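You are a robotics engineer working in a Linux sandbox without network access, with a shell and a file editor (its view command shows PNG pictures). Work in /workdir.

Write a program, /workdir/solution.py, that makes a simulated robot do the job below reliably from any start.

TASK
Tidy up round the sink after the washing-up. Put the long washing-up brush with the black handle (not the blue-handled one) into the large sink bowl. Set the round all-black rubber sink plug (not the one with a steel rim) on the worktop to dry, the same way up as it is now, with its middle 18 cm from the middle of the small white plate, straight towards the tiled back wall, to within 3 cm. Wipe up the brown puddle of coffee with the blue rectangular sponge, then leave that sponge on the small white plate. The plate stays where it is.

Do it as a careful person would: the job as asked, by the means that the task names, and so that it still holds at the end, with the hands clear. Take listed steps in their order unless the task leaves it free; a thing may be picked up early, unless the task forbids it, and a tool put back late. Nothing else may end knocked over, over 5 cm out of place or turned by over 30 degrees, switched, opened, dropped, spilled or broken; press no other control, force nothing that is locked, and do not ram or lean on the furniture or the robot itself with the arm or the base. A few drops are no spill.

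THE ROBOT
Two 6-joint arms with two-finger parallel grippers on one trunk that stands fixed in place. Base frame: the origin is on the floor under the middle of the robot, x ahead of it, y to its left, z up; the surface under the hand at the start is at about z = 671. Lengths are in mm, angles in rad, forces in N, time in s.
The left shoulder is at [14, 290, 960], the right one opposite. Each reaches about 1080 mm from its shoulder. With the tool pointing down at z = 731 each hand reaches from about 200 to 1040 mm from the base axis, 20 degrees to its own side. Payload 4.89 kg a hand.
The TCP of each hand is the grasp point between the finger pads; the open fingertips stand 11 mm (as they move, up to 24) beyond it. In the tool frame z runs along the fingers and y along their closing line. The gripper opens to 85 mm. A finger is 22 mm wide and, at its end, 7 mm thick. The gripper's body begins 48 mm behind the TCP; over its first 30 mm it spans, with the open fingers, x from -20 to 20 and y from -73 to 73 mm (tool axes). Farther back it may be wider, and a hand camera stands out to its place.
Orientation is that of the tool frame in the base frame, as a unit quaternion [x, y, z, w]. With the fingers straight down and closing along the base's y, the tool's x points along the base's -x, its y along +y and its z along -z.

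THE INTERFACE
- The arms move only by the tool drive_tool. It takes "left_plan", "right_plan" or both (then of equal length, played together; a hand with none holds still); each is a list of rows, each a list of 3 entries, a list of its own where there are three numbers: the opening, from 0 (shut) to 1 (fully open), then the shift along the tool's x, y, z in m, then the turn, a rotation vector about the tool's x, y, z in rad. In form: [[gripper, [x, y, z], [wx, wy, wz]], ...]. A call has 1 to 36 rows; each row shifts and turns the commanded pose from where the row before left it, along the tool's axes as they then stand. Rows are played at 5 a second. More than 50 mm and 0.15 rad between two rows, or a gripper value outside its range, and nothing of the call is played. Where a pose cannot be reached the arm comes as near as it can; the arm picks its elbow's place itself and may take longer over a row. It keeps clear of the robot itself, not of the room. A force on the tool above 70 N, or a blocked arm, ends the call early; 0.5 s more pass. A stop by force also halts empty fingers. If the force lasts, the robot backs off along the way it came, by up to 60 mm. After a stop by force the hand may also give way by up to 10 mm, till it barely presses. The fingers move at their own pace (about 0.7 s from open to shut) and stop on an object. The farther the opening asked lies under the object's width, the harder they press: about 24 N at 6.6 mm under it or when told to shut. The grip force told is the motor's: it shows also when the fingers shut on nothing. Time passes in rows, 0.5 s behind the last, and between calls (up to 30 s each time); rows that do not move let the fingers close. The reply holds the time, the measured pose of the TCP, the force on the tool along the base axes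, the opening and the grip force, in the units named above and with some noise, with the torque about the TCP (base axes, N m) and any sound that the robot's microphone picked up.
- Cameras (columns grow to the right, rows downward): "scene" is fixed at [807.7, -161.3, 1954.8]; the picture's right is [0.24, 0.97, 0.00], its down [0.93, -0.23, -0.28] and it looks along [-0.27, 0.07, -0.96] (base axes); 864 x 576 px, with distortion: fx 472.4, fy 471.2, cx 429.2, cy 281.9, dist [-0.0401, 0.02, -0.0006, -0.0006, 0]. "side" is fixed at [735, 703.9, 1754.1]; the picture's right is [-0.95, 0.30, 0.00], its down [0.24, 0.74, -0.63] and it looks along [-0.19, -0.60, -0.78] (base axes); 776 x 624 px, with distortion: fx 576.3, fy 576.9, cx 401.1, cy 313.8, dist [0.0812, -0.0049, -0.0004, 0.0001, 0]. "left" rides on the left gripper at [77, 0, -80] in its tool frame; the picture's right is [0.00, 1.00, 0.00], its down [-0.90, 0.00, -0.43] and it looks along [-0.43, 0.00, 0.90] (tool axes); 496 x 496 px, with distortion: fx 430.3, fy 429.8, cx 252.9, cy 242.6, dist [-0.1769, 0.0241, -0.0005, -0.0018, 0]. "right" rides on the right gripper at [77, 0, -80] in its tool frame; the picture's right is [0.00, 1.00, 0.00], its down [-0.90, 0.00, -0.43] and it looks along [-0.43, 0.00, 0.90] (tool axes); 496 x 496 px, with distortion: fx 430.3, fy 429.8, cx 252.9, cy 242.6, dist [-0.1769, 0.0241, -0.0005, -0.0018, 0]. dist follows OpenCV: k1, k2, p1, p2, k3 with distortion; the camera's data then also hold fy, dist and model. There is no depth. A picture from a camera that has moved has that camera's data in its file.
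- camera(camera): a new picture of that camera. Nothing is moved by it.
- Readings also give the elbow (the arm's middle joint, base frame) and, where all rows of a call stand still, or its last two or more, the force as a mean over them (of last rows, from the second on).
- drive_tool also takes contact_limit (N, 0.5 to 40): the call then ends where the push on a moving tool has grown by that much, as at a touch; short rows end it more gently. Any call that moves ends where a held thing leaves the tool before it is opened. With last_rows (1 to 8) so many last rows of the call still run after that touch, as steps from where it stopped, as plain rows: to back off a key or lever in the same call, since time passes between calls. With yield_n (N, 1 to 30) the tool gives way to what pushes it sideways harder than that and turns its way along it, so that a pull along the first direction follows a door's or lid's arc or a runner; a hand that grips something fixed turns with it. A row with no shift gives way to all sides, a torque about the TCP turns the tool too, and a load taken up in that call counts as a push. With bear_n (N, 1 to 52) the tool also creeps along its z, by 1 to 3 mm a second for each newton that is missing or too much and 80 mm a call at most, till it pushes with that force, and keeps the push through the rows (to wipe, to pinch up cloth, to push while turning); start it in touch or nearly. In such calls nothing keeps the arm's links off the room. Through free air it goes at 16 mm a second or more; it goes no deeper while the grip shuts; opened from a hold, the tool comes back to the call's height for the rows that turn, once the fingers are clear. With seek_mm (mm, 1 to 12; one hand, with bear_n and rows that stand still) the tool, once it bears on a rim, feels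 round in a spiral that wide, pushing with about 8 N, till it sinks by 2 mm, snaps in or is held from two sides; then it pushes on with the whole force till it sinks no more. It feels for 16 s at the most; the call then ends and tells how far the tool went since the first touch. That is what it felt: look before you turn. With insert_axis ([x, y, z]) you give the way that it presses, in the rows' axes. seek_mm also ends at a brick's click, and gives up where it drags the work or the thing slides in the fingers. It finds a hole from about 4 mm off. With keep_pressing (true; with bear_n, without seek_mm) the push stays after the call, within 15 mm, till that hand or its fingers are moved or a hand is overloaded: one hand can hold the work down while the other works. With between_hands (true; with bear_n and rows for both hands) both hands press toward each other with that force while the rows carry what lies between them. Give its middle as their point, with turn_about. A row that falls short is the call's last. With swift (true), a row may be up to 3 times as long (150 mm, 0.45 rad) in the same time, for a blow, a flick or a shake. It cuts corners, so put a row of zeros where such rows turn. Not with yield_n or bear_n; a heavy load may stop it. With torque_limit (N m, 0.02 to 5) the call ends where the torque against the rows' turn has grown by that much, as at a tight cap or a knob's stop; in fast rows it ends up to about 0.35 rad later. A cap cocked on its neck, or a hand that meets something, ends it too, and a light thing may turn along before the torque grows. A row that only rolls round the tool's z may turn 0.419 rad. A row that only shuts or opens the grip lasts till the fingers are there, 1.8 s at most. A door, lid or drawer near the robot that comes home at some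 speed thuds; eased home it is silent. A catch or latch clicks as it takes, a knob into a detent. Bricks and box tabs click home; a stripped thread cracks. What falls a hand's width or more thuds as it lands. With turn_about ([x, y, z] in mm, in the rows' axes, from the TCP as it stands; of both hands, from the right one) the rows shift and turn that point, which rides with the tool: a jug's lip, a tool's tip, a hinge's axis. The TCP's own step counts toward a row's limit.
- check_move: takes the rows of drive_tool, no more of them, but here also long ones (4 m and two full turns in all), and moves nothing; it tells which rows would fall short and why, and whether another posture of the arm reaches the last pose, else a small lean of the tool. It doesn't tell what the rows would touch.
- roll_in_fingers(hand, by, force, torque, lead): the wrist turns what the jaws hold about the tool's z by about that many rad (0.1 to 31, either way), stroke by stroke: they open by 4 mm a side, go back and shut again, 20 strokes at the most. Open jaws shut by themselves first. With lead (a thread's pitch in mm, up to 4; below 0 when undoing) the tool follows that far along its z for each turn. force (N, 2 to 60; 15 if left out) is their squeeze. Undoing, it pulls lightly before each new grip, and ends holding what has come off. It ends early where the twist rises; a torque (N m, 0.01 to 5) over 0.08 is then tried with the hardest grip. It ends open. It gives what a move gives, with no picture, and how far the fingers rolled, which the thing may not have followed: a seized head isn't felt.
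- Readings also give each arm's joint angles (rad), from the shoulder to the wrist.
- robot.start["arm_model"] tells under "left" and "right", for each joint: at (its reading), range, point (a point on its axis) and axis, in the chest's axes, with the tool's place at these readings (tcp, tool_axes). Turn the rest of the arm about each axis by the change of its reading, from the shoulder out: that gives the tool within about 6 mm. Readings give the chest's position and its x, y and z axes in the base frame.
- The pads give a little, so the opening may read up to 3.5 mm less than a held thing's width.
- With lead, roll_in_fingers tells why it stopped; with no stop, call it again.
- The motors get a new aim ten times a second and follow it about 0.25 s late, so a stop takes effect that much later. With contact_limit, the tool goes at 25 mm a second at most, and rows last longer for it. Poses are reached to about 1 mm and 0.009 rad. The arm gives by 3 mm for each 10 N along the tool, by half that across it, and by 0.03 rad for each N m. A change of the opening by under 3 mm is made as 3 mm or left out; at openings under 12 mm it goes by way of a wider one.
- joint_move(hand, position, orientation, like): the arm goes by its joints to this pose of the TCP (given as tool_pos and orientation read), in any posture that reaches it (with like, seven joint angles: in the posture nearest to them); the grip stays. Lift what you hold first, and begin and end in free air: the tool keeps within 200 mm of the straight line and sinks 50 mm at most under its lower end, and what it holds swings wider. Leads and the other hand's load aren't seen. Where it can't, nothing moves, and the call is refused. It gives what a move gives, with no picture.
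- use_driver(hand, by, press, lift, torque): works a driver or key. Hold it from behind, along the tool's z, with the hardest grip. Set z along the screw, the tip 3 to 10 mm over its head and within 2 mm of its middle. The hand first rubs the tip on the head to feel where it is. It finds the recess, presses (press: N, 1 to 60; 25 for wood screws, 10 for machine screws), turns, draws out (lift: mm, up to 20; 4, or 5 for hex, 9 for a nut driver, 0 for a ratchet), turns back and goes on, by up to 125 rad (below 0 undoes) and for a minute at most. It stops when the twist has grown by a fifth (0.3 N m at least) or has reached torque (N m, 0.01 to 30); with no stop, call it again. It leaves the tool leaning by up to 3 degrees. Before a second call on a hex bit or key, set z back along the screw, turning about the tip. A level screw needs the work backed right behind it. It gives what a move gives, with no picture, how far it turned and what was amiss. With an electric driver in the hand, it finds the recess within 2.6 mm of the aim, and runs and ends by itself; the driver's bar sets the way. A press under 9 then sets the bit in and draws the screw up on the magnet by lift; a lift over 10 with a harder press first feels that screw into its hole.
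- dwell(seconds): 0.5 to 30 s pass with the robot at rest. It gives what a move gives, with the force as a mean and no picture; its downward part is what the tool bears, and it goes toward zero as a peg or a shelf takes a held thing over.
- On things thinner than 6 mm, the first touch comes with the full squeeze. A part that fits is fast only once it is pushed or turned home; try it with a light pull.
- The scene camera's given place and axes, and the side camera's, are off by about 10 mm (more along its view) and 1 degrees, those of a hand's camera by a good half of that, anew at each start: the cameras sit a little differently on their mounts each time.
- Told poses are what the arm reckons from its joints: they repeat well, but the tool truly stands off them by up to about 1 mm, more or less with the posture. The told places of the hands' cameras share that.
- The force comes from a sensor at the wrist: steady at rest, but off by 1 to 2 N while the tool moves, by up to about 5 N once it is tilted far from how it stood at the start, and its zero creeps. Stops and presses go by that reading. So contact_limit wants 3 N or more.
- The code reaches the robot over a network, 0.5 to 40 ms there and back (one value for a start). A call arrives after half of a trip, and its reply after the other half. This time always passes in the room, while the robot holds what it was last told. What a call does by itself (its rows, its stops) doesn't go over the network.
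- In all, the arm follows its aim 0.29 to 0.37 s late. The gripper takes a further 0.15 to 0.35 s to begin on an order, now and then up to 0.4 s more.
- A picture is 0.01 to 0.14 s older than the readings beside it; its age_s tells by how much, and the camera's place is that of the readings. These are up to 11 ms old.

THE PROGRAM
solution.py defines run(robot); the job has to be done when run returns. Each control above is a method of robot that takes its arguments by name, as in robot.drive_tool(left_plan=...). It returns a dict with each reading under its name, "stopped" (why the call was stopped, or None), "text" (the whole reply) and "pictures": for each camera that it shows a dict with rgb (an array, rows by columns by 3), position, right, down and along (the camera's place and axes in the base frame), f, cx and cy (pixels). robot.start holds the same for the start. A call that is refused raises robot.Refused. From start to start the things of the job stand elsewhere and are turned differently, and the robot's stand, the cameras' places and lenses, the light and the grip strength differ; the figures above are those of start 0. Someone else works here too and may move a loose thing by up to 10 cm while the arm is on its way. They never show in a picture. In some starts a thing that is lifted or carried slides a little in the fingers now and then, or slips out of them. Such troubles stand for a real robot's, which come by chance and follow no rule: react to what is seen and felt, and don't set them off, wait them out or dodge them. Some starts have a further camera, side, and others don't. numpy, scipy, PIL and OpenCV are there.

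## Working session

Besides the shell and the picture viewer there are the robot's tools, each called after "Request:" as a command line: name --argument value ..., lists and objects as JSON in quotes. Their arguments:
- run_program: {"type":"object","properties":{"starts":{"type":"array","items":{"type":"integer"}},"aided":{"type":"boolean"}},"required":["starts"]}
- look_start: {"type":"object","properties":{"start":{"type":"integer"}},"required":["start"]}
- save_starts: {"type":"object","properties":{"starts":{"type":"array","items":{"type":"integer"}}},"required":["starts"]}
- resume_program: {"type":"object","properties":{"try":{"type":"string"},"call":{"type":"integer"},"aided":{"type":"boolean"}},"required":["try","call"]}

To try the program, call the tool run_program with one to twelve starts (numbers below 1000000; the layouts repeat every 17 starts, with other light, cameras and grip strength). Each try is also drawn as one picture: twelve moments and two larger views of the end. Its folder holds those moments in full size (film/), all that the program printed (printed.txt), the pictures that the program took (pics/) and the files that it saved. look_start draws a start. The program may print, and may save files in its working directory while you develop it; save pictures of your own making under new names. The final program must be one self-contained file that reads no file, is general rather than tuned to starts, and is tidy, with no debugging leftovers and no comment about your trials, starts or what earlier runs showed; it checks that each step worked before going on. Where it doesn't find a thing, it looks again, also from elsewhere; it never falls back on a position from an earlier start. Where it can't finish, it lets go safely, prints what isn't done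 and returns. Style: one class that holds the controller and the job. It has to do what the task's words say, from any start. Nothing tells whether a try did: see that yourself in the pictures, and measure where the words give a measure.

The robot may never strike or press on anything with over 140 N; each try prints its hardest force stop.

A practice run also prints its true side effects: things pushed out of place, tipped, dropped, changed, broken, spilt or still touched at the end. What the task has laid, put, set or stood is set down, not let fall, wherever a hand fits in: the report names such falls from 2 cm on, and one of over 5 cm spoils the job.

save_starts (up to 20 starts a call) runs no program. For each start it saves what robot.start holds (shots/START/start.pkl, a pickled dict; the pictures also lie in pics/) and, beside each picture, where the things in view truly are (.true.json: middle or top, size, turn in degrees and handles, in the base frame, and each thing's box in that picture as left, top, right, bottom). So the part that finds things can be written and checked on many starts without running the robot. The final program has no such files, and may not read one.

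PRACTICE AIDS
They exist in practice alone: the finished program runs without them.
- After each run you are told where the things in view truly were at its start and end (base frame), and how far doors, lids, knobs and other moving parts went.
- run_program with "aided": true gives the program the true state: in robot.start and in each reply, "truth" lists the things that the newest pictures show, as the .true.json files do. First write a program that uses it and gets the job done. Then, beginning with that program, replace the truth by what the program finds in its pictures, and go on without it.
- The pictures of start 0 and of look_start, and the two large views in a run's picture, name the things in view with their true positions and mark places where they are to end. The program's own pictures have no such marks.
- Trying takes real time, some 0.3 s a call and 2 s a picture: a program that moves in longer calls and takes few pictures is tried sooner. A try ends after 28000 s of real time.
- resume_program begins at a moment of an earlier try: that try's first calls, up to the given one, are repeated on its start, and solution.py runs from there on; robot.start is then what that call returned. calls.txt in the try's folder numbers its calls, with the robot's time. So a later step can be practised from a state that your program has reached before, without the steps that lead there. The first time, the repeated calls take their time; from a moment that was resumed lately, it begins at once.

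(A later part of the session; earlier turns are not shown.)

Request:
run_program --starts '[43,44,45,46,47,48,49,50,51,52,53,54]'

```text
start 43: the program ran to its end; ended at 198 s after 108 calls; force stops 0; side effects: none; picture: runs/026_start43/film.png
truly, at the start (base frame, mm): dish brush middle [883.0, -188.0, 937.0], turned -90.0 degrees; large sink bowl top [550.0, -316.0, 667.0], turned -90.0 degrees; rubber stopper middle [895.0, -389.0, 924.0], turned -90.0 degrees; left worktop top [550.0, 320.0, 910.0], turned -90.0 degrees; blue sponge middle [380.0, 0.0, 923.0]; side plate top [414.0, 442.0, 916.0], turned -90.0 degrees; tap spout middle [765.0, -543.0, 1259.0], turned to 0.0 degrees (shut -42.0, open 42.0); side plate middle [414.0, 442.0, 920.0], turned -90.0 degrees; lid middle [814.0, -36.0, 1039.0], turned -50.0 degrees; rinse aid bottle middle [814.0, -36.0, 977.0], turned -50.0 degrees; tap lever middle [844.0, -594.0, 1027.0], turned to 0.0 degrees (shut 0.0, open 28.0); tap heat control middle [845.0, -588.0, 997.0], turned to 0.0 degrees (shut 0.0, open 60.0); straw brush middle [907.0, -177.0, 913.0], turned -87.0 degrees; brush dish middle [871.0, -70.0, 922.0], turned -90.0 degrees
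truly, at the end (base frame, mm): dish brush middle [562.0, -304.0, 690.0], turned -90.0 degrees; large sink bowl top [550.0, -316.0, 667.0], turned -90.0 degrees; rubber stopper middle [596.0, 442.0, 924.0], turned 0.0 degrees; left worktop top [550.0, 320.0, 910.0], turned -90.0 degrees; blue sponge middle [413.0, 441.0, 929.0]; side plate top [414.0, 442.0, 916.0], turned -90.0 degrees; side plate middle [414.0, 442.0, 920.0], turned -90.0 degrees; tap spout middle [765.0, -543.0, 1259.0], turned to 0.0 degrees (shut -42.0, open 42.0)
truly, parts that move: tap spout turns from -42 (shut) to 42 (open) degrees: 0 at the start, 0 to 0 on the way, 0 at the end; tap lever turns from 0 (shut) to 28 (open) degrees: 0 at the start, 0 to 0 on the way, 0 at the end; tap heat control turns from 0 (shut) to 60 (open) degrees: 0 at the start, 0 to 0 on the way, 0 at the end; left sink cupboard door turns from 0 (shut) to 108 (open) degrees: 0 at the start, 0 to 0 on the way, 0 at the end; second drawer slides from 0 (shut) to 477 (open) mm: 0 at the start, 0 to 0 on the way, 0 at the end
The job is done.

start 44: the program ran to its end; ended at 195 s after 107 calls; force stops 0; side effects: none; picture: runs/026_start44/film.png
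truly, at the start (base frame, mm): dish brush middle [883.0, -188.0, 937.0], turned -90.0 degrees; large sink bowl top [550.0, -316.0, 667.0], turned -90.0 degrees; rubber stopper middle [895.0, -389.0, 924.0], turned -90.0 degrees; left worktop top [550.0, 320.0, 910.0], turned -90.0 degrees; blue sponge middle [380.0, 0.0, 923.0]; side plate top [410.0, 229.0, 916.0], turned -90.0 degrees; tap spout middle [765.0, -543.0, 1259.0], turned to 0.0 degrees (shut -42.0, open 42.0); side plate middle [410.0, 229.0, 920.0], turned -90.0 degrees; lid middle [814.0, -36.0, 1039.0], turned -50.0 degrees
truly, at the end (base frame, mm): dish brush middle [558.0, -305.0, 690.0], turned -85.0 degrees; large sink bowl top [550.0, -316.0, 667.0], turned -90.0 degrees; rubber stopper middle [593.0, 229.0, 924.0], turned 2.0 degrees; left worktop top [550.0, 320.0, 910.0], turned -90.0 degrees; blue sponge middle [411.0, 229.0, 929.0]; side plate top [410.0, 229.0, 916.0], turned -90.0 degrees; side plate middle [410.0, 229.0, 920.0], turned -90.0 degrees
truly, parts that move: tap spout turns from -42 (shut) to 42 (open) degrees: 0 at the start, 0 to 0 on the way, 0 at the end; top drawer slides from 0 (shut) to 477 (open) mm: 0 at the start, 0 to 0 on the way, 0 at the end; tap lever turns from 0 (shut) to 28 (open) degrees: 0 at the start, 0 to 0 on the way, 0 at the end; tap heat control turns from 0 (shut) to 60 (open) degrees: 0 at the start, 0 to 0 on the way, 0 at the end; left sink cupboard door turns from 0 (shut) to 108 (open) degrees: 0 at the start, 0 to 0 on the way, 0 at the end; second drawer slides from 0 (shut) to 477 (open) mm: 0 at the start, 0 to 0 on the way, 0 at the end
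The job is done.

start 45: the program ran to its end; ended at 208 s after 109 calls; force stops 0; side effects: none; picture: runs/026_start45/film.png
truly, at the start (base frame, mm): dish brush middle [883.0, -188.0, 937.0], turned -90.0 degrees; large sink bowl top [550.0, -316.0, 667.0], turned -90.0 degrees; rubber stopper middle [895.0, -389.0, 924.0], turned -90.0 degrees; left worktop top [550.0, 320.0, 910.0], turned -90.0 degrees; blue sponge middle [380.0, 0.0, 923.0]; side plate top [431.0, 458.0, 916.0], turned -90.0 degrees; side plate middle [431.0, 458.0, 920.0], turned -90.0 degrees; tap spout middle [765.0, -543.0, 1259.0], turned to 0.0 degrees (shut -42.0, open 42.0); lid middle [814.0, -36.0, 1039.0], turned -50.0 degrees; kitchen roll middle [860.0, 520.0, 1025.0], turned -90.0 degrees; top drawer middle [563.0, 282.0, 780.0], slid to 0.0 (shut 0.0, open 477.0); rinse aid bottle middle [814.0, -36.0, 977.0], turned -50.0 degrees; tap lever middle [844.0, -594.0, 1027.0], turned to 0.0 degrees (shut 0.0, open 28.0); straw brush middle [907.0, -177.0, 913.0], turned -87.0 degrees; brush dish middle [871.0, -70.0, 922.0], turned -90.0 degrees; tap heat control middle [845.0, -588.0, 997.0], turned to 0.0 degrees (shut 0.0, open 60.0)
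truly, at the end (base frame, mm): dish brush middle [564.0, -308.0, 690.0], turned -86.0 degrees; large sink bowl top [550.0, -316.0, 667.0], turned -90.0 degrees; rubber stopper middle [614.0, 458.0, 924.0], turned 1.0 degrees; left worktop top [550.0, 320.0, 910.0], turned -90.0 degrees; blue sponge middle [431.0, 458.0, 929.0]; side plate top [431.0, 458.0, 916.0], turned -90.0 degrees; side plate middle [431.0, 458.0, 920.0], turned -90.0 degrees; tap spout middle [765.0, -543.0, 1259.0], turned to 0.0 degrees (shut -42.0, open 42.0)
truly, parts that move: tap spout turns from -42 (shut) to 42 (open) degrees: 0 at the start, 0 to 0 on the way, 0 at the end; top drawer slides from 0 (shut) to 477 (open) mm: 0 at the start, 0 to 0 on the way, 0 at the end; tap lever turns from 0 (shut) to 28 (open) degrees: 0 at the start, 0 to 0 on the way, 0 at the end; tap heat control turns from 0 (shut) to 60 (open) degrees: 0 at the start, 0 to 0 on the way, 0 at the end; second drawer slides from 0 (shut) to 477 (open) mm: 0 at the start, 0 to 0 on the way, 0 at the end
The job is done.

start 46: the program ran to its end; ended at 197 s after 108 calls; force stops 0; side effects: none; picture: runs/026_start46/film.png
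truly, at the start (base frame, mm): dish brush middle [933.0, -138.0, 937.0], turned -90.0 degrees; large sink bowl top [600.0, -266.0, 667.0], turned -90.0 degrees; rubber stopper middle [945.0, -339.0, 924.0], turned -90.0 degrees; left worktop top [600.0, 370.0, 910.0], turned -90.0 degrees; blue sponge middle [430.0, 50.0, 923.0]; side plate top [509.0, 419.0, 916.0], turned -90.0 degrees; side plate middle [509.0, 419.0, 920.0], turned -90.0 degrees
truly, at the end (base frame, mm): dish brush middle [616.0, -256.0, 690.0], turned -89.0 degrees; large sink bowl top [600.0, -266.0, 667.0], turned -90.0 degrees; rubber stopper middle [693.0, 420.0, 924.0], turned -8.0 degrees; left worktop top [600.0, 370.0, 910.0], turned -90.0 degrees; blue sponge middle [510.0, 418.0, 929.0]; side plate top [509.0, 419.0, 916.0], turned -90.0 degrees; side plate middle [509.0, 419.0, 920.0], turned -90.0 degrees
truly, parts that move: tap spout turns from -42 (shut) to 42 (open) degrees: 0 at the start, 0 to 0 on the way, 0 at the end; tap lever turns from 0 (shut) to 28 (open) degrees: 0 at the start, 0 to 0 on the way, 0 at the end; tap heat control turns from 0 (shut) to 60 (open) degrees: 0 at the start, 0 to 0 on the way, 0 at the end
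The job is done.

start 47: the program ran to its end; ended at 223 s after 124 calls; force stops 0; side effects: none; picture: runs/026_start47/film.png
truly, at the start (base frame, mm): dish brush middle [883.0, -138.0, 937.0], turned -90.0 degrees; large sink bowl top [550.0, -266.0, 667.0], turned -90.0 degrees; rubber stopper middle [895.0, -339.0, 924.0], turned -90.0 degrees; left worktop top [550.0, 370.0, 910.0], turned -90.0 degrees; blue sponge middle [380.0, 50.0, 923.0]; side plate top [512.0, 487.0, 916.0], turned -90.0 degrees; tap spout middle [765.0, -493.0, 1259.0], turned to 0.0 degrees (shut -42.0, open 42.0); side plate middle [512.0, 487.0, 920.0], turned -90.0 degrees; lid middle [814.0, 14.0, 1039.0], turned -50.0 degrees; rinse aid bottle middle [814.0, 14.0, 977.0], turned -50.0 degrees; tap lever middle [844.0, -544.0, 1027.0], turned to 0.0 degrees (shut 0.0, open 28.0); top drawer middle [563.0, 332.0, 780.0], slid to 0.0 (shut 0.0, open 477.0); tap heat control middle [845.0, -538.0, 997.0], turned to 0.0 degrees (shut 0.0, open 60.0); straw brush middle [907.0, -127.0, 913.0], turned -87.0 degrees; brush dish middle [871.0, -20.0, 922.0], turned -90.0 degrees
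truly, at the end (base frame, mm): dish brush middle [557.0, -257.0, 690.0], turned -86.0 degrees; large sink bowl top [550.0, -266.0, 667.0], turned -90.0 degrees; rubber stopper middle [691.0, 484.0, 924.0], turned 10.0 degrees; left worktop top [550.0, 370.0, 910.0], turned -90.0 degrees; blue sponge middle [510.0, 486.0, 929.0]; side plate top [512.0, 487.0, 916.0], turned -90.0 degrees; side plate middle [512.0, 487.0, 920.0], turned -90.0 degrees; tap spout middle [765.0, -493.0, 1259.0], turned to 0.0 degrees (shut -42.0, open 42.0)
truly, parts that move: tap spout turns from -42 (shut) to 42 (open) degrees: 0 at the start, 0 to 0 on the way, 0 at the end; tap lever turns from 0 (shut) to 28 (open) degrees: 0 at the start, 0 to 0 on the way, 0 at the end; top drawer slides from 0 (shut) to 477 (open) mm: 0 at the start, 0 to 0 on the way, 0 at the end; tap heat control turns from 0 (shut) to 60 (open) degrees: 0 at the start, 0 to 0 on the way, 0 at the end; second drawer slides from 0 (shut) to 477 (open) mm: 0 at the start, 0 to 0 on the way, 0 at the end
The job is done.

start 48: the program ran to its end; ended at 196 s after 108 calls; force stops 0; side effects: none; picture: runs/026_start48/film.png
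truly, at the start (base frame, mm): dish brush middle [883.0, -188.0, 937.0], turned -90.0 degrees; large sink bowl top [550.0, -316.0, 667.0], turned -90.0 degrees; rubber stopper middle [895.0, -389.0, 924.0], turned -90.0 degrees; left worktop top [550.0, 320.0, 910.0], turned -90.0 degrees; blue sponge middle [380.0, 0.0, 923.0]; side plate top [420.0, 282.0, 916.0], turned -90.0 degrees; side plate middle [420.0, 282.0, 920.0], turned -90.0 degrees; lid middle [814.0, -36.0, 1039.0], turned -50.0 degrees; tap spout middle [765.0, -543.0, 1259.0], turned to 0.0 degrees (shut -42.0, open 42.0); rinse aid bottle middle [814.0, -36.0, 977.0], turned -50.0 degrees; top drawer middle [563.0, 282.0, 780.0], slid to 0.0 (shut 0.0, open 477.0)
truly, at the end (base frame, mm): dish brush middle [560.0, -308.0, 690.0], turned -88.0 degrees; large sink bowl top [550.0, -316.0, 667.0], turned -90.0 degrees; rubber stopper middle [605.0, 282.0, 924.0], turned -5.0 degrees; left worktop top [550.0, 320.0, 910.0], turned -90.0 degrees; blue sponge middle [420.0, 281.0, 929.0]; side plate top [420.0, 282.0, 916.0], turned -90.0 degrees; side plate middle [420.0, 282.0, 920.0], turned -90.0 degrees; tap spout middle [765.0, -543.0, 1259.0], turned to 0.0 degrees (shut -42.0, open 42.0)
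truly, parts that move: tap spout turns from -42 (shut) to 42 (open) degrees: 0 at the start, 0 to 0 on the way, 0 at the end; top drawer slides from 0 (shut) to 477 (open) mm: 0 at the start, 0 to 0 on the way, 0 at the end; tap lever turns from 0 (shut) to 28 (open) degrees: 0 at the start, 0 to 0 on the way, 0 at the end; tap heat control turns from 0 (shut) to 60 (open) degrees: 0 at the start, 0 to 0 on the way, 0 at the end; second drawer slides from 0 (shut) to 477 (open) mm: 0 at the start, 0 to 0 on the way, 0 at the end
The job is done.

start 49: the program ran to its end; ended at 234 s after 132 calls; force stops 0; side effects: none; picture: runs/026_start49/film.png
truly, at the start (base frame, mm): dish brush middle [883.0, -88.0, 937.0], turned -90.0 degrees; large sink bowl top [550.0, -216.0, 667.0], turned -90.0 degrees; rubber stopper middle [895.0, -289.0, 924.0], turned -90.0 degrees; left worktop top [550.0, 420.0, 910.0], turned -90.0 degrees; blue sponge middle [380.0, 100.0, 923.0]; side plate top [508.0, 480.0, 916.0], turned -90.0 degrees; side plate middle [508.0, 480.0, 920.0], turned -90.0 degrees; tap spout middle [765.0, -443.0, 1259.0], turned to 0.0 degrees (shut -42.0, open 42.0); lid middle [814.0, 64.0, 1039.0], turned -50.0 degrees; rinse aid bottle middle [814.0, 64.0, 977.0], turned -50.0 degrees; kitchen roll middle [860.0, 620.0, 1025.0], turned -90.0 degrees
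truly, at the end (base frame, mm): dish brush middle [559.0, -204.0, 690.0], turned -86.0 degrees; large sink bowl top [550.0, -216.0, 667.0], turned -90.0 degrees; rubber stopper middle [687.0, 478.0, 924.0], turned 23.0 degrees; left worktop top [550.0, 420.0, 910.0], turned -90.0 degrees; blue sponge middle [508.0, 480.0, 929.0]; side plate top [508.0, 480.0, 916.0], turned -90.0 degrees; side plate middle [508.0, 480.0, 920.0], turned -90.0 degrees; tap spout middle [765.0, -443.0, 1259.0], turned to 0.0 degrees (shut -42.0, open 42.0)
truly, parts that move: tap spout turns from -42 (shut) to 42 (open) degrees: 0 at the start, 0 to 0 on the way, 0 at the end; tap lever turns from 0 (shut) to 28 (open) degrees: 0 at the start, 0 to 0 on the way, 0 at the end; tap heat control turns from 0 (shut) to 60 (open) degrees: 0 at the start, 0 to 0 on the way, 0 at the end
The job is done.

start 50: the program ran to its end; ended at 226 s after 124 calls; force stops 0; side effects: none; picture: runs/026_start50/film.png
truly, at the start (base frame, mm): dish brush middle [883.0, -88.0, 937.0], turned -90.0 degrees; large sink bowl top [550.0, -216.0, 667.0], turned -90.0 degrees; rubber stopper middle [895.0, -289.0, 924.0], turned -90.0 degrees; left worktop top [550.0, 420.0, 910.0], turned -90.0 degrees; blue sponge middle [380.0, 100.0, 923.0]; side plate top [507.0, 558.0, 916.0], turned -90.0 degrees; lid middle [814.0, 64.0, 1039.0], turned -50.0 degrees; tap spout middle [765.0, -442.0, 1259.0], turned to 0.0 degrees (shut -42.0, open 42.0); side plate middle [507.0, 558.0, 920.0], turned -90.0 degrees; rinse aid bottle middle [814.0, 64.0, 977.0], turned -50.0 degrees; top drawer middle [563.0, 382.0, 780.0], slid to 0.0 (shut 0.0, open 477.0); brush dish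 middle [871.0, 30.0, 922.0], turned -90.0 degrees
truly, at the end (base frame, mm): dish brush middle [560.0, -207.0, 690.0], turned -88.0 degrees; large sink bowl top [550.0, -216.0, 667.0], turned -90.0 degrees; rubber stopper middle [687.0, 557.0, 924.0], turned 35.0 degrees; left worktop top [550.0, 420.0, 910.0], turned -90.0 degrees; blue sponge middle [506.0, 556.0, 929.0]; side plate top [507.0, 558.0, 916.0], turned -90.0 degrees; side plate middle [507.0, 558.0, 920.0], turned -90.0 degrees; tap spout middle [765.0, -442.0, 1259.0], turned to 0.0 degrees (shut -42.0, open 42.0)
truly, parts that move: tap spout turns from -42 (shut) to 42 (open) degrees: 0 at the start, 0 to 0 on the way, 0 at the end; top drawer slides from 0 (shut) to 477 (open) mm: 0 at the start, 0 to 0 on the way, 0 at the end; tap lever turns from 0 (shut) to 28 (open) degrees: 0 at the start, 0 to 0 on the way, 0 at the end; tap heat control turns from 0 (shut) to 60 (open) degrees: 0 at the start, 0 to 0 on the way, 0 at the end; second drawer slides from 0 (shut) to 477 (open) mm: 0 at the start, 0 to 0 on the way, 0 at the end
The job is done.

start 51: the program ran to its end; ended at 195 s after 108 calls; force stops 0; side effects: none; picture: runs/026_start51/film.png
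truly, at the start (base frame, mm): dish brush middle [883.0, -188.0, 937.0], turned -90.0 degrees; large sink bowl top [550.0, -316.0, 667.0], turned -90.0 degrees; rubber stopper middle [895.0, -389.0, 924.0], turned -90.0 degrees; left worktop top [550.0, 320.0, 910.0], turned -90.0 degrees; blue sponge middle [380.0, 0.0, 923.0]; side plate top [451.0, 221.0, 916.0], turned -90.0 degrees; side plate middle [451.0, 221.0, 920.0], turned -90.0 degrees; lid middle [814.0, -36.0, 1039.0], turned -50.0 degrees; rinse aid bottle middle [814.0, -36.0, 977.0], turned -50.0 degrees; tap spout middle [765.0, -543.0, 1259.0], turned to 0.0 degrees (shut -42.0, open 42.0); brush dish middle [871.0, -70.0, 922.0], turned -90.0 degrees
truly, at the end (base frame, mm): dish brush middle [561.0, -304.0, 690.0], turned -88.0 degrees; large sink bowl top [550.0, -316.0, 667.0], turned -90.0 degrees; rubber stopper middle [632.0, 221.0, 924.0], turned -9.0 degrees; left worktop top [550.0, 320.0, 910.0], turned -90.0 degrees; blue sponge middle [451.0, 222.0, 929.0]; side plate top [451.0, 221.0, 916.0], turned -90.0 degrees; side plate middle [451.0, 221.0, 920.0], turned -90.0 degrees; tap spout middle [765.0, -543.0, 1259.0], turned to 0.0 degrees (shut -42.0, open 42.0)
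truly, parts that move: tap spout turns from -42 (shut) to 42 (open) degrees: 0 at the start, 0 to 0 on the way, 0 at the end; tap lever turns from 0 (shut) to 28 (open) degrees: 0 at the start, 0 to 0 on the way, 0 at the end; tap heat control turns from 0 (shut) to 60 (open) degrees: 0 at the start, 0 to 0 on the way, 0 at the end
The job is done.

start 52: the program ran to its end; ended at 223 s after 126 calls; force stops 0; side effects: none; picture: runs/026_start52/film.png
truly, at the start (base frame, mm): dish brush middle [933.0, -138.0, 937.0], turned -90.0 degrees; large sink bowl top [600.0, -266.0, 667.0], turned -90.0 degrees; rubber stopper middle [945.0, -339.0, 924.0], turned -90.0 degrees; left worktop top [600.0, 370.0, 910.0], turned -90.0 degrees; blue sponge middle [430.0, 50.0, 923.0]; side plate top [428.0, 221.0, 916.0], turned -90.0 degrees; side plate middle [428.0, 221.0, 920.0], turned -90.0 degrees; lid middle [864.0, 14.0, 1039.0], turned -50.0 degrees; tap spout middle [815.0, -492.0, 1259.0], turned to 0.0 degrees (shut -42.0, open 42.0); rinse aid bottle middle [864.0, 14.0, 977.0], turned -50.0 degrees; top drawer middle [613.0, 332.0, 780.0], slid to 0.0 (shut 0.0, open 477.0)
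truly, at the end (base frame, mm): dish brush middle [615.0, -255.0, 690.0], turned -87.0 degrees; large sink bowl top [600.0, -266.0, 667.0], turned -90.0 degrees; rubber stopper middle [612.0, 223.0, 924.0], turned -9.0 degrees; left worktop top [600.0, 370.0, 910.0], turned -90.0 degrees; blue sponge middle [429.0, 222.0, 929.0]; side plate top [428.0, 221.0, 916.0], turned -90.0 degrees; side plate middle [428.0, 221.0, 920.0], turned -90.0 degrees
truly, parts that move: tap spout turns from -42 (shut) to 42 (open) degrees: 0 at the start, 0 to 0 on the way, 0 at the end; top drawer slides from 0 (shut) to 477 (open) mm: 0 at the start, 0 to 0 on the way, 0 at the end; tap lever turns from 0 (shut) to 28 (open) degrees: 0 at the start, 0 to 0 on the way, 0 at the end; tap heat control turns from 0 (shut) to 60 (open) degrees: 0 at the start, 0 to 0 on the way, 0 at the end
The job is done.

start 53: the program ran to its end; ended at 196 s after 110 calls; force stops 0; side effects: none; picture: runs/026_start53/film.png
truly, at the start (base frame, mm): dish brush middle [833.0, -138.0, 937.0], turned -90.0 degrees; large sink bowl top [500.0, -266.0, 667.0], turned -90.0 degrees; rubber stopper middle [845.0, -339.0, 924.0], turned -90.0 degrees; left worktop top [500.0, 370.0, 910.0], turned -90.0 degrees; blue sponge middle [330.0, 50.0, 923.0]; side plate top [435.0, 317.0, 916.0], turned -90.0 degrees; side plate middle [435.0, 317.0, 920.0], turned -90.0 degrees; tap spout middle [715.0, -493.0, 1259.0], turned to 0.0 degrees (shut -42.0, open 42.0); lid middle [764.0, 14.0, 1039.0], turned -50.0 degrees; rinse aid bottle middle [764.0, 14.0, 977.0], turned -50.0 degrees; kitchen roll middle [810.0, 570.0, 1025.0], turned -90.0 degrees
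truly, at the end (base frame, mm): dish brush middle [510.0, -255.0, 690.0], turned -89.0 degrees; large sink bowl top [500.0, -266.0, 667.0], turned -90.0 degrees; rubber stopper middle [615.0, 319.0, 924.0], turned -7.0 degrees; left worktop top [500.0, 370.0, 910.0], turned -90.0 degrees; blue sponge middle [435.0, 316.0, 929.0]; side plate top [435.0, 317.0, 916.0], turned -90.0 degrees; side plate middle [435.0, 317.0, 920.0], turned -90.0 degrees; tap spout middle [715.0, -493.0, 1259.0], turned to 0.0 degrees (shut -42.0, open 42.0)
truly, parts that move: tap spout turns from -42 (shut) to 42 (open) degrees: 0 at the start, 0 to 0 on the way, 0 at the end; tap lever turns from 0 (shut) to 28 (open) degrees: 0 at the start, 0 to 0 on the way, 0 at the end; tap heat control turns from 0 (shut) to 60 (open) degrees: 0 at the start, 0 to 0 on the way, 0 at the end; left sink cupboard door turns from 0 (shut) to 108 (open) degrees: 0 at the start, 0 to 0 on the way, 0 at the end; second drawer slides from 0 (shut) to 477 (open) mm: 0 at the start, 0 to 0 on the way, 0 at the end
The job is done.

start 54: the program ran to its end; ended at 197 s after 108 calls; force stops 0; side effects: none; picture: runs/026_start54/film.png
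truly, at the start (base frame, mm): dish brush middle [833.0, -188.0, 937.0], turned -90.0 degrees; large sink bowl top [500.0, -316.0, 667.0], turned -90.0 degrees; rubber stopper middle [845.0, -389.0, 924.0], turned -90.0 degrees; left worktop top [500.0, 320.0, 910.0], turned -90.0 degrees; blue sponge middle [330.0, 0.0, 923.0]; side plate top [526.0, 400.0, 916.0], turned -90.0 degrees; tap spout middle [715.0, -543.0, 1259.0], turned to 0.0 degrees (shut -42.0, open 42.0); side plate middle [526.0, 400.0, 920.0], turned -90.0 degrees; lid middle [764.0, -36.0, 1039.0], turned -50.0 degrees; tap lever middle [794.0, -594.0, 1027.0], turned to 0.0 degrees (shut 0.0, open 28.0); tap heat control middle [795.0, -588.0, 997.0], turned to 0.0 degrees (shut 0.0, open 60.0); top drawer middle [513.0, 282.0, 780.0], slid to 0.0 (shut 0.0, open 477.0); rinse aid bottle middle [764.0, -36.0, 977.0], turned -50.0 degrees; straw brush middle [857.0, -177.0, 913.0], turned -87.0 degrees; brush dish middle [821.0, -70.0, 922.0], turned -90.0 degrees; pan brush middle [874.0, -120.0, 922.0], turned -89.0 degrees
truly, at the end (base frame, mm): dish brush middle [511.0, -308.0, 690.0], turned -88.0 degrees; large sink bowl top [500.0, -316.0, 667.0], turned -90.0 degrees; rubber stopper middle [704.0, 401.0, 924.0], turned -6.0 degrees; left worktop top [500.0, 320.0, 910.0], turned -90.0 degrees; blue sponge middle [524.0, 399.0, 929.0]; side plate top [526.0, 400.0, 916.0], turned -90.0 degrees; side plate middle [526.0, 400.0, 920.0], turned -90.0 degrees; tap spout middle [715.0, -543.0, 1259.0], turned to 0.0 degrees (shut -42.0, open 42.0)
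truly, parts that move: tap spout turns from -42 (shut) to 42 (open) degrees: 0 at the start, 0 to 0 on the way, 0 at the end; tap lever turns from 0 (shut) to 28 (open) degrees: 0 at the start, 0 to 0 on the way, 0 at the end; tap heat control turns from 0 (shut) to 60 (open) degrees: 0 at the start, 0 to 0 on the way, 0 at the end; top drawer slides from 0 (shut) to 477 (open) mm: 0 at the start, 0 to 0 on the way, 0 at the end
The job is done.
```

```bash
cd /workdir && ls runs/026_start52/pics | head -80 | tr '\n' ' '; head -5 runs/026_start52/calls.txt | cut -c1-250; for s in 49 52 53; do echo == $s; cut -c1-140 runs/026_start$s/calls.txt | sed -n 25,140p | awk '{printf "%s|", $0} END{print ""}' | sed 's/drive_tool/d/g' | cut -c1-3500; done
```

```text
000_left.json 000_left.png 000_right.json 000_right.png 000_scene.json 000_scene.png 000_side.json 000_side.png 002_left.json 002_left.png 005_left.json 005_left.png 007_left.json 007_left.png 010_left.json 010_left.png 014_right.json 014_right.png 016_right.json 016_right.png 019_right.json 019_right.png 021_right.json 021_right.png 024_right.json 024_right.png 026_right.json 026_right.png 029_right.json 029_right.png 032_right.json 032_right.png 034_right.json 034_right.png 037_right.json 037_right.png 047_right.json 047_right.png 050_right.json 050_right.png 052_right.json 052_right.png 056_right.json 056_right.png 072_right.json 072_right.png 074_left.json 074_left.png 077_left.json 077_left.png 079_left.json 079_left.png 083_right.json 083_right.png 086_right.json 086_right.png 089_right.json 089_right.png 103_left.json 103_left.png 105_left.json 105_left.png 107_left.json 107_left.png 110_left.json 110_left.png 112_left.json 112_left.png 129_right.json 129_right.png 136_left.json 136_left.png 138_left.json 138_left.png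 141_right.json 141_right.png 143_left.json 143_left.png 145_left.json 145_left.png 1 2.6 s drive_tool
2 2.6 s camera
3 6.3 s drive_tool
4 6.3 s camera
5 9.2 s drive_tool
== 49
25 47.7 s camera|26 49.0 s d|27 49.0 s camera|28 51.2 s d|29 52.4 s d|30 52.4 s camera|31 55.8 s d|32 57.2 s d|33 58.8 s d|34 60.6 s d|35 62.9 s d|36 64.9 s d|37 69.3 s d|38 70.5 s d|39 71.7 s d|40 73.1 s d|41 77.2 s d|42 77.2 s camera|43 81.6 s d|44 81.6 s camera|45 83.6 s d|46 85.8 s d|47 85.8 s camera|48 90.9 s d|49 90.9 s camera|50 92.7 s d|51 93.9 s d|52 93.9 s camera|53 96.5 s d|54 97.9 s d|55 99.3 s d|56 101.1 s d|57 107.5 s d|58 110.9 s d|59 112.3 s d|60 113.5 s d|61 119.1 s d|62 122.0 s d|63 122.0 s camera|64 126.5 s d|65 126.5 s camera|66 128.1 s d|67 129.3 s d|68 129.4 s camera|69 130.7 s d|70 132.2 s d|71 136.1 s d|72 136.1 s camera|73 140.4 s d|74 140.5 s camera|75 142.3 s d|76 143.5 s d|77 143.5 s camera|78 146.1 s d|79 147.3 s d|80 148.7 s d|81 151.2 s d|82 154.5 s d|83 155.7 s d|84 156.9 s d|85 158.5 s d|86 163.2 s d|87 163.2 s camera|88 166.2 s d|89 166.2 s camera|90 167.3 s d|91 167.3 s camera|92 171.4 s d|93 171.4 s camera|94 173.0 s d|95 173.1 s camera|96 175.6 s d|97 177.4 s d|98 178.8 s d|99 180.1 s d|100 183.1 s d|101 185.8 s d|102 186.7 s d|103 189.3 s d|104 190.3 s d|105 192.9 s d|106 194.3 s d|107 197.2 s d|108 198.6 s d|109 201.7 s d|110 201.8 s camera|111 202.8 s d|112 205.8 s d|113 207.2 s d|114 208.4 s d|115 212.0 s d|116 212.1 s camera|117 213.5 s d|118 213.5 s camera|119 216.5 s d|120 216.5 s camera|121 220.0 s d|122 220.1 s camera|123 222.6 s d|124 222.6 s camera|125 226.0 s d|126 226.1 s camera|127 228.9 s d|128 228.9 s camera|129 230.4 s d|130 230.4 s camera|131 232.6 s d|132 234.2 s d|
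== 52
25 47.1 s camera|26 48.3 s d|27 48.3 s camera|28 50.8 s d|29 52.0 s d|30 52.0 s camera|31 55.5 s d|32 56.9 s d|33 58.4 s d|34 59.8 s d|35 61.3 s d|36 67.2 s d|37 67.2 s camera|38 73.6 s d|39 73.6 s camera|40 74.9 s d|41 74.9 s camera|42 77.4 s d|43 80.6 s d|44 80.6 s camera|45 84.1 s d|46 85.5 s d|47 87.1 s d|48 88.9 s d|49 91.2 s d|50 93.4 s d|51 98.1 s d|52 99.5 s d|53 100.8 s d|54 102.2 s d|55 106.3 s d|56 106.3 s camera|57 110.5 s d|58 110.5 s camera|59 112.2 s d|60 112.2 s camera|61 115.3 s d|62 115.3 s camera|63 118.3 s d|64 120.6 s d|65 120.6 s camera|66 125.6 s d|67 125.6 s camera|68 127.7 s d|69 128.9 s d|70 128.9 s camera|71 131.5 s d|72 133.0 s d|73 134.4 s d|74 136.1 s d|75 140.6 s d|76 144.1 s d|77 145.3 s d|78 146.5 s d|79 152.4 s d|80 154.9 s d|81 154.9 s camera|82 156.9 s d|83 156.9 s camera|84 158.2 s d|85 158.2 s camera|86 162.3 s d|87 162.3 s camera|88 163.9 s d|89 163.9 s camera|90 166.6 s d|91 168.0 s d|92 169.4 s d|93 170.6 s d|94 173.7 s d|95 176.3 s d|96 177.3 s d|97 180.0 s d|98 181.0 s d|99 183.7 s d|100 185.1 s d|101 187.3 s d|102 189.2 s d|103 192.0 s d|104 192.0 s camera|105 193.1 s d|106 196.1 s d|107 197.5 s d|108 198.8 s d|109 202.4 s d|110 202.4 s camera|111 204.0 s d|112 204.0 s camera|113 207.3 s d|114 207.3 s camera|115 210.5 s d|116 210.5 s camera|117 212.7 s d|118 212.7 s camera|119 215.1 s d|120 215.2 s camera|121 217.4 s d|122 217.4 s camera|123 218.9 s d|124 218.9 s camera|125 221.3 s d|126 223.4 s d|
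== 53
25 48.8 s camera|26 50.1 s d|27 50.1 s camera|28 52.4 s d|29 53.6 s d|30 53.6 s camera|31 57.1 s d|32 58.3 s d|33 60.0 s d|34 61.8 s d|35 64.1 s d|36 66.3 s d|37 70.8 s d|38 72.0 s d|39 73.3 s d|40 74.7 s d|41 78.8 s d|42 78.8 s camera|43 82.5 s d|44 82.5 s camera|45 84.1 s d|46 86.4 s d|47 86.4 s camera|48 91.4 s d|49 91.4 s camera|50 93.4 s d|51 94.7 s d|52 94.7 s camera|53 97.3 s d|54 98.6 s d|55 100.0 s d|56 101.8 s d|57 108.3 s d|58 111.7 s d|59 112.9 s d|60 114.2 s d|61 120.3 s d|62 122.5 s d|63 122.5 s camera|64 125.0 s d|65 125.0 s camera|66 126.2 s d|67 126.2 s camera|68 130.3 s d|69 130.3 s camera|70 131.9 s d|71 131.9 s camera|72 134.6 s d|73 136.2 s d|74 137.7 s d|75 139.1 s d|76 142.1 s d|77 144.8 s d|78 146.0 s d|79 148.6 s d|80 149.7 s d|81 152.3 s d|82 153.8 s d|83 156.0 s d|84 157.6 s d|85 160.3 s d|86 160.3 s camera|87 161.4 s d|88 164.4 s d|89 166.1 s d|90 167.3 s d|91 171.0 s d|92 171.0 s camera|93 172.5 s d|94 172.5 s camera|95 175.7 s d|96 175.7 s camera|97 179.2 s d|98 179.2 s camera|99 182.2 s d|100 182.2 s camera|101 184.6 s d|102 184.6 s camera|103 187.5 s d|104 187.5 s camera|105 190.0 s d|106 190.0 s camera|107 191.5 s d|108 191.5 s camera|109 194.2 s d|110 195.8 s d|
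```

```bash
cd /workdir && cat > dev/endview.py <<'E'
import sys,glob,cv2,numpy as np
def view(run):
    P=sorted(glob.glob(f'/workdir/runs/{run}/pics/*_left.png')+glob.glob(f'/workdir/runs/{run}/pics/*_right.png'))
    ims=[cv2.resize(cv2.imread(f),(250,250),interpolation=cv2.INTER_AREA) for f in (P[-6],P[-4],P[-3],P[-2])]
    cv2.putText(ims[0],run,(4,18),0,.6,(0,255,255),2); return np.hstack(ims)
R=sorted(r.split('/')[-1] for r in glob.glob(f'/workdir/runs/{sys.argv[1]}_*'))
V=[view(r) for r in R]; V+=[V[0]*0]*(len(V)%2); h=len(V)//2
cv2.imwrite('/workdir/dev/z.png',np.hstack([np.vstack(V[:h]),np.vstack(V[h:])]))
E
python dev/endview.py 026
```

```text
(no output)
```

View /workdir/dev/z.png

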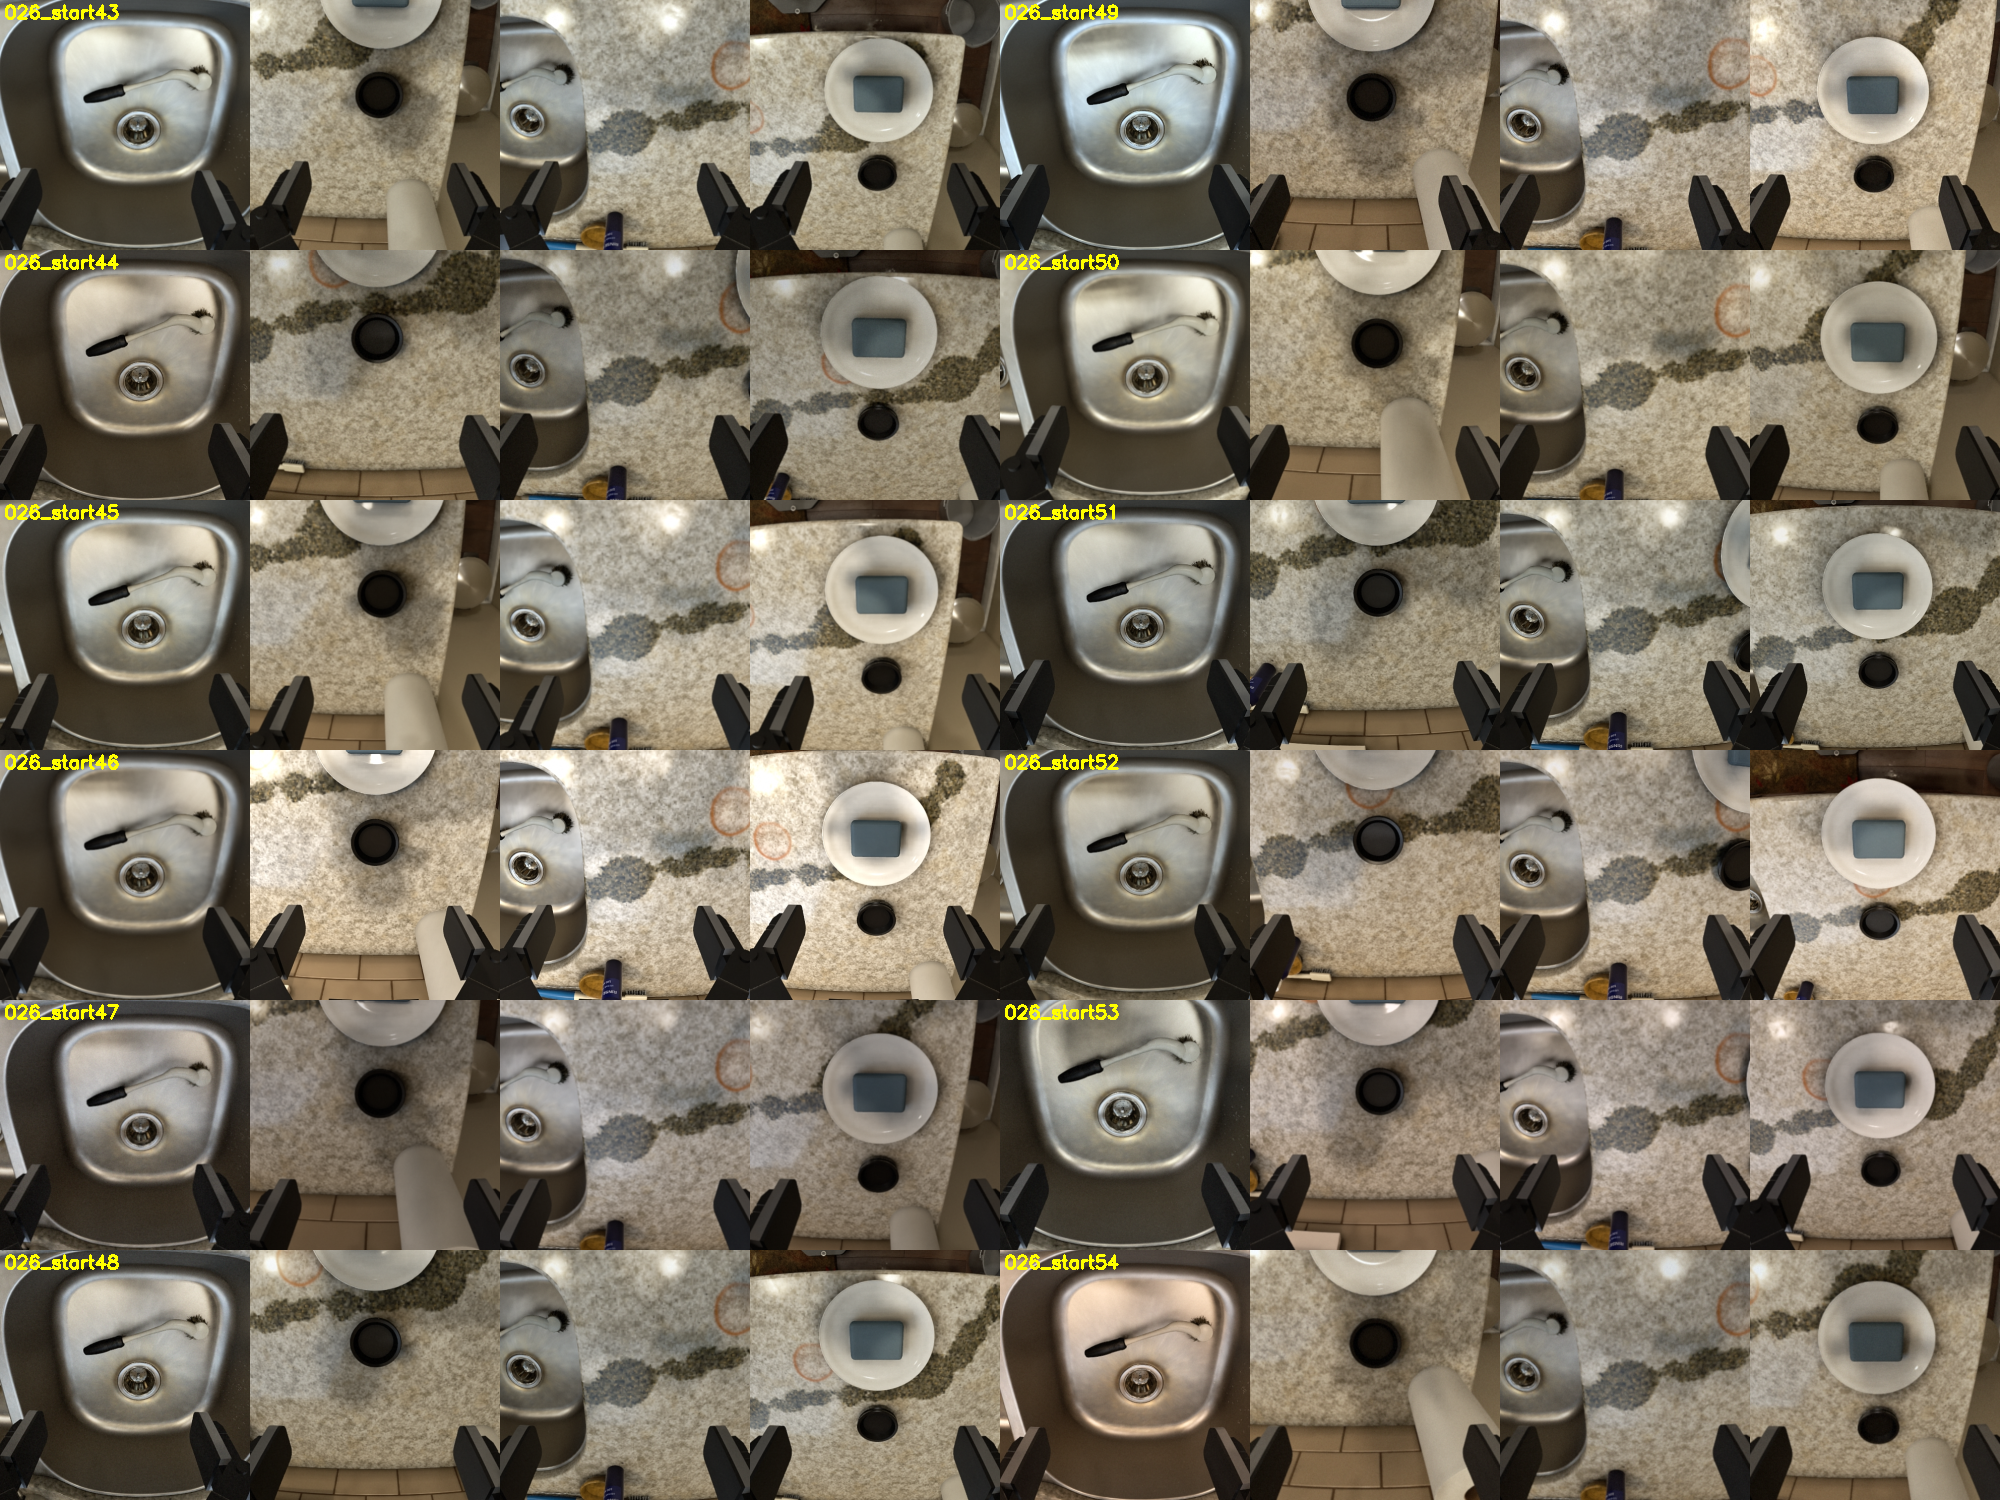

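```bash
cd /workdir && python - <<'E'
import glob,cv2,numpy as np
def pics(run): return sorted(glob.glob(f'runs/{run}/pics/*_left.png')+glob.glob(f'runs/{run}/pics/*_right.png'))[2:]
rows=[]
for run,idx in (('026_start52',range(10,16)),('026_start49',range(19,25))):
    P=pics(run); ims=[]
    for i in idx:
        im=cv2.resize(cv2.imread(P[i]),(300,300),interpolation=cv2.INTER_AREA); cv2.putText(im,run[4:]+' '+P[i].split('/')[-1],(4,18),0,.5,(0,255,255),1); ims.append(im)
    rows.append(np.hstack(ims))
cv2.imwrite('dev/z.png',np.vstack(rows))
E
```

```text
(no output)
```

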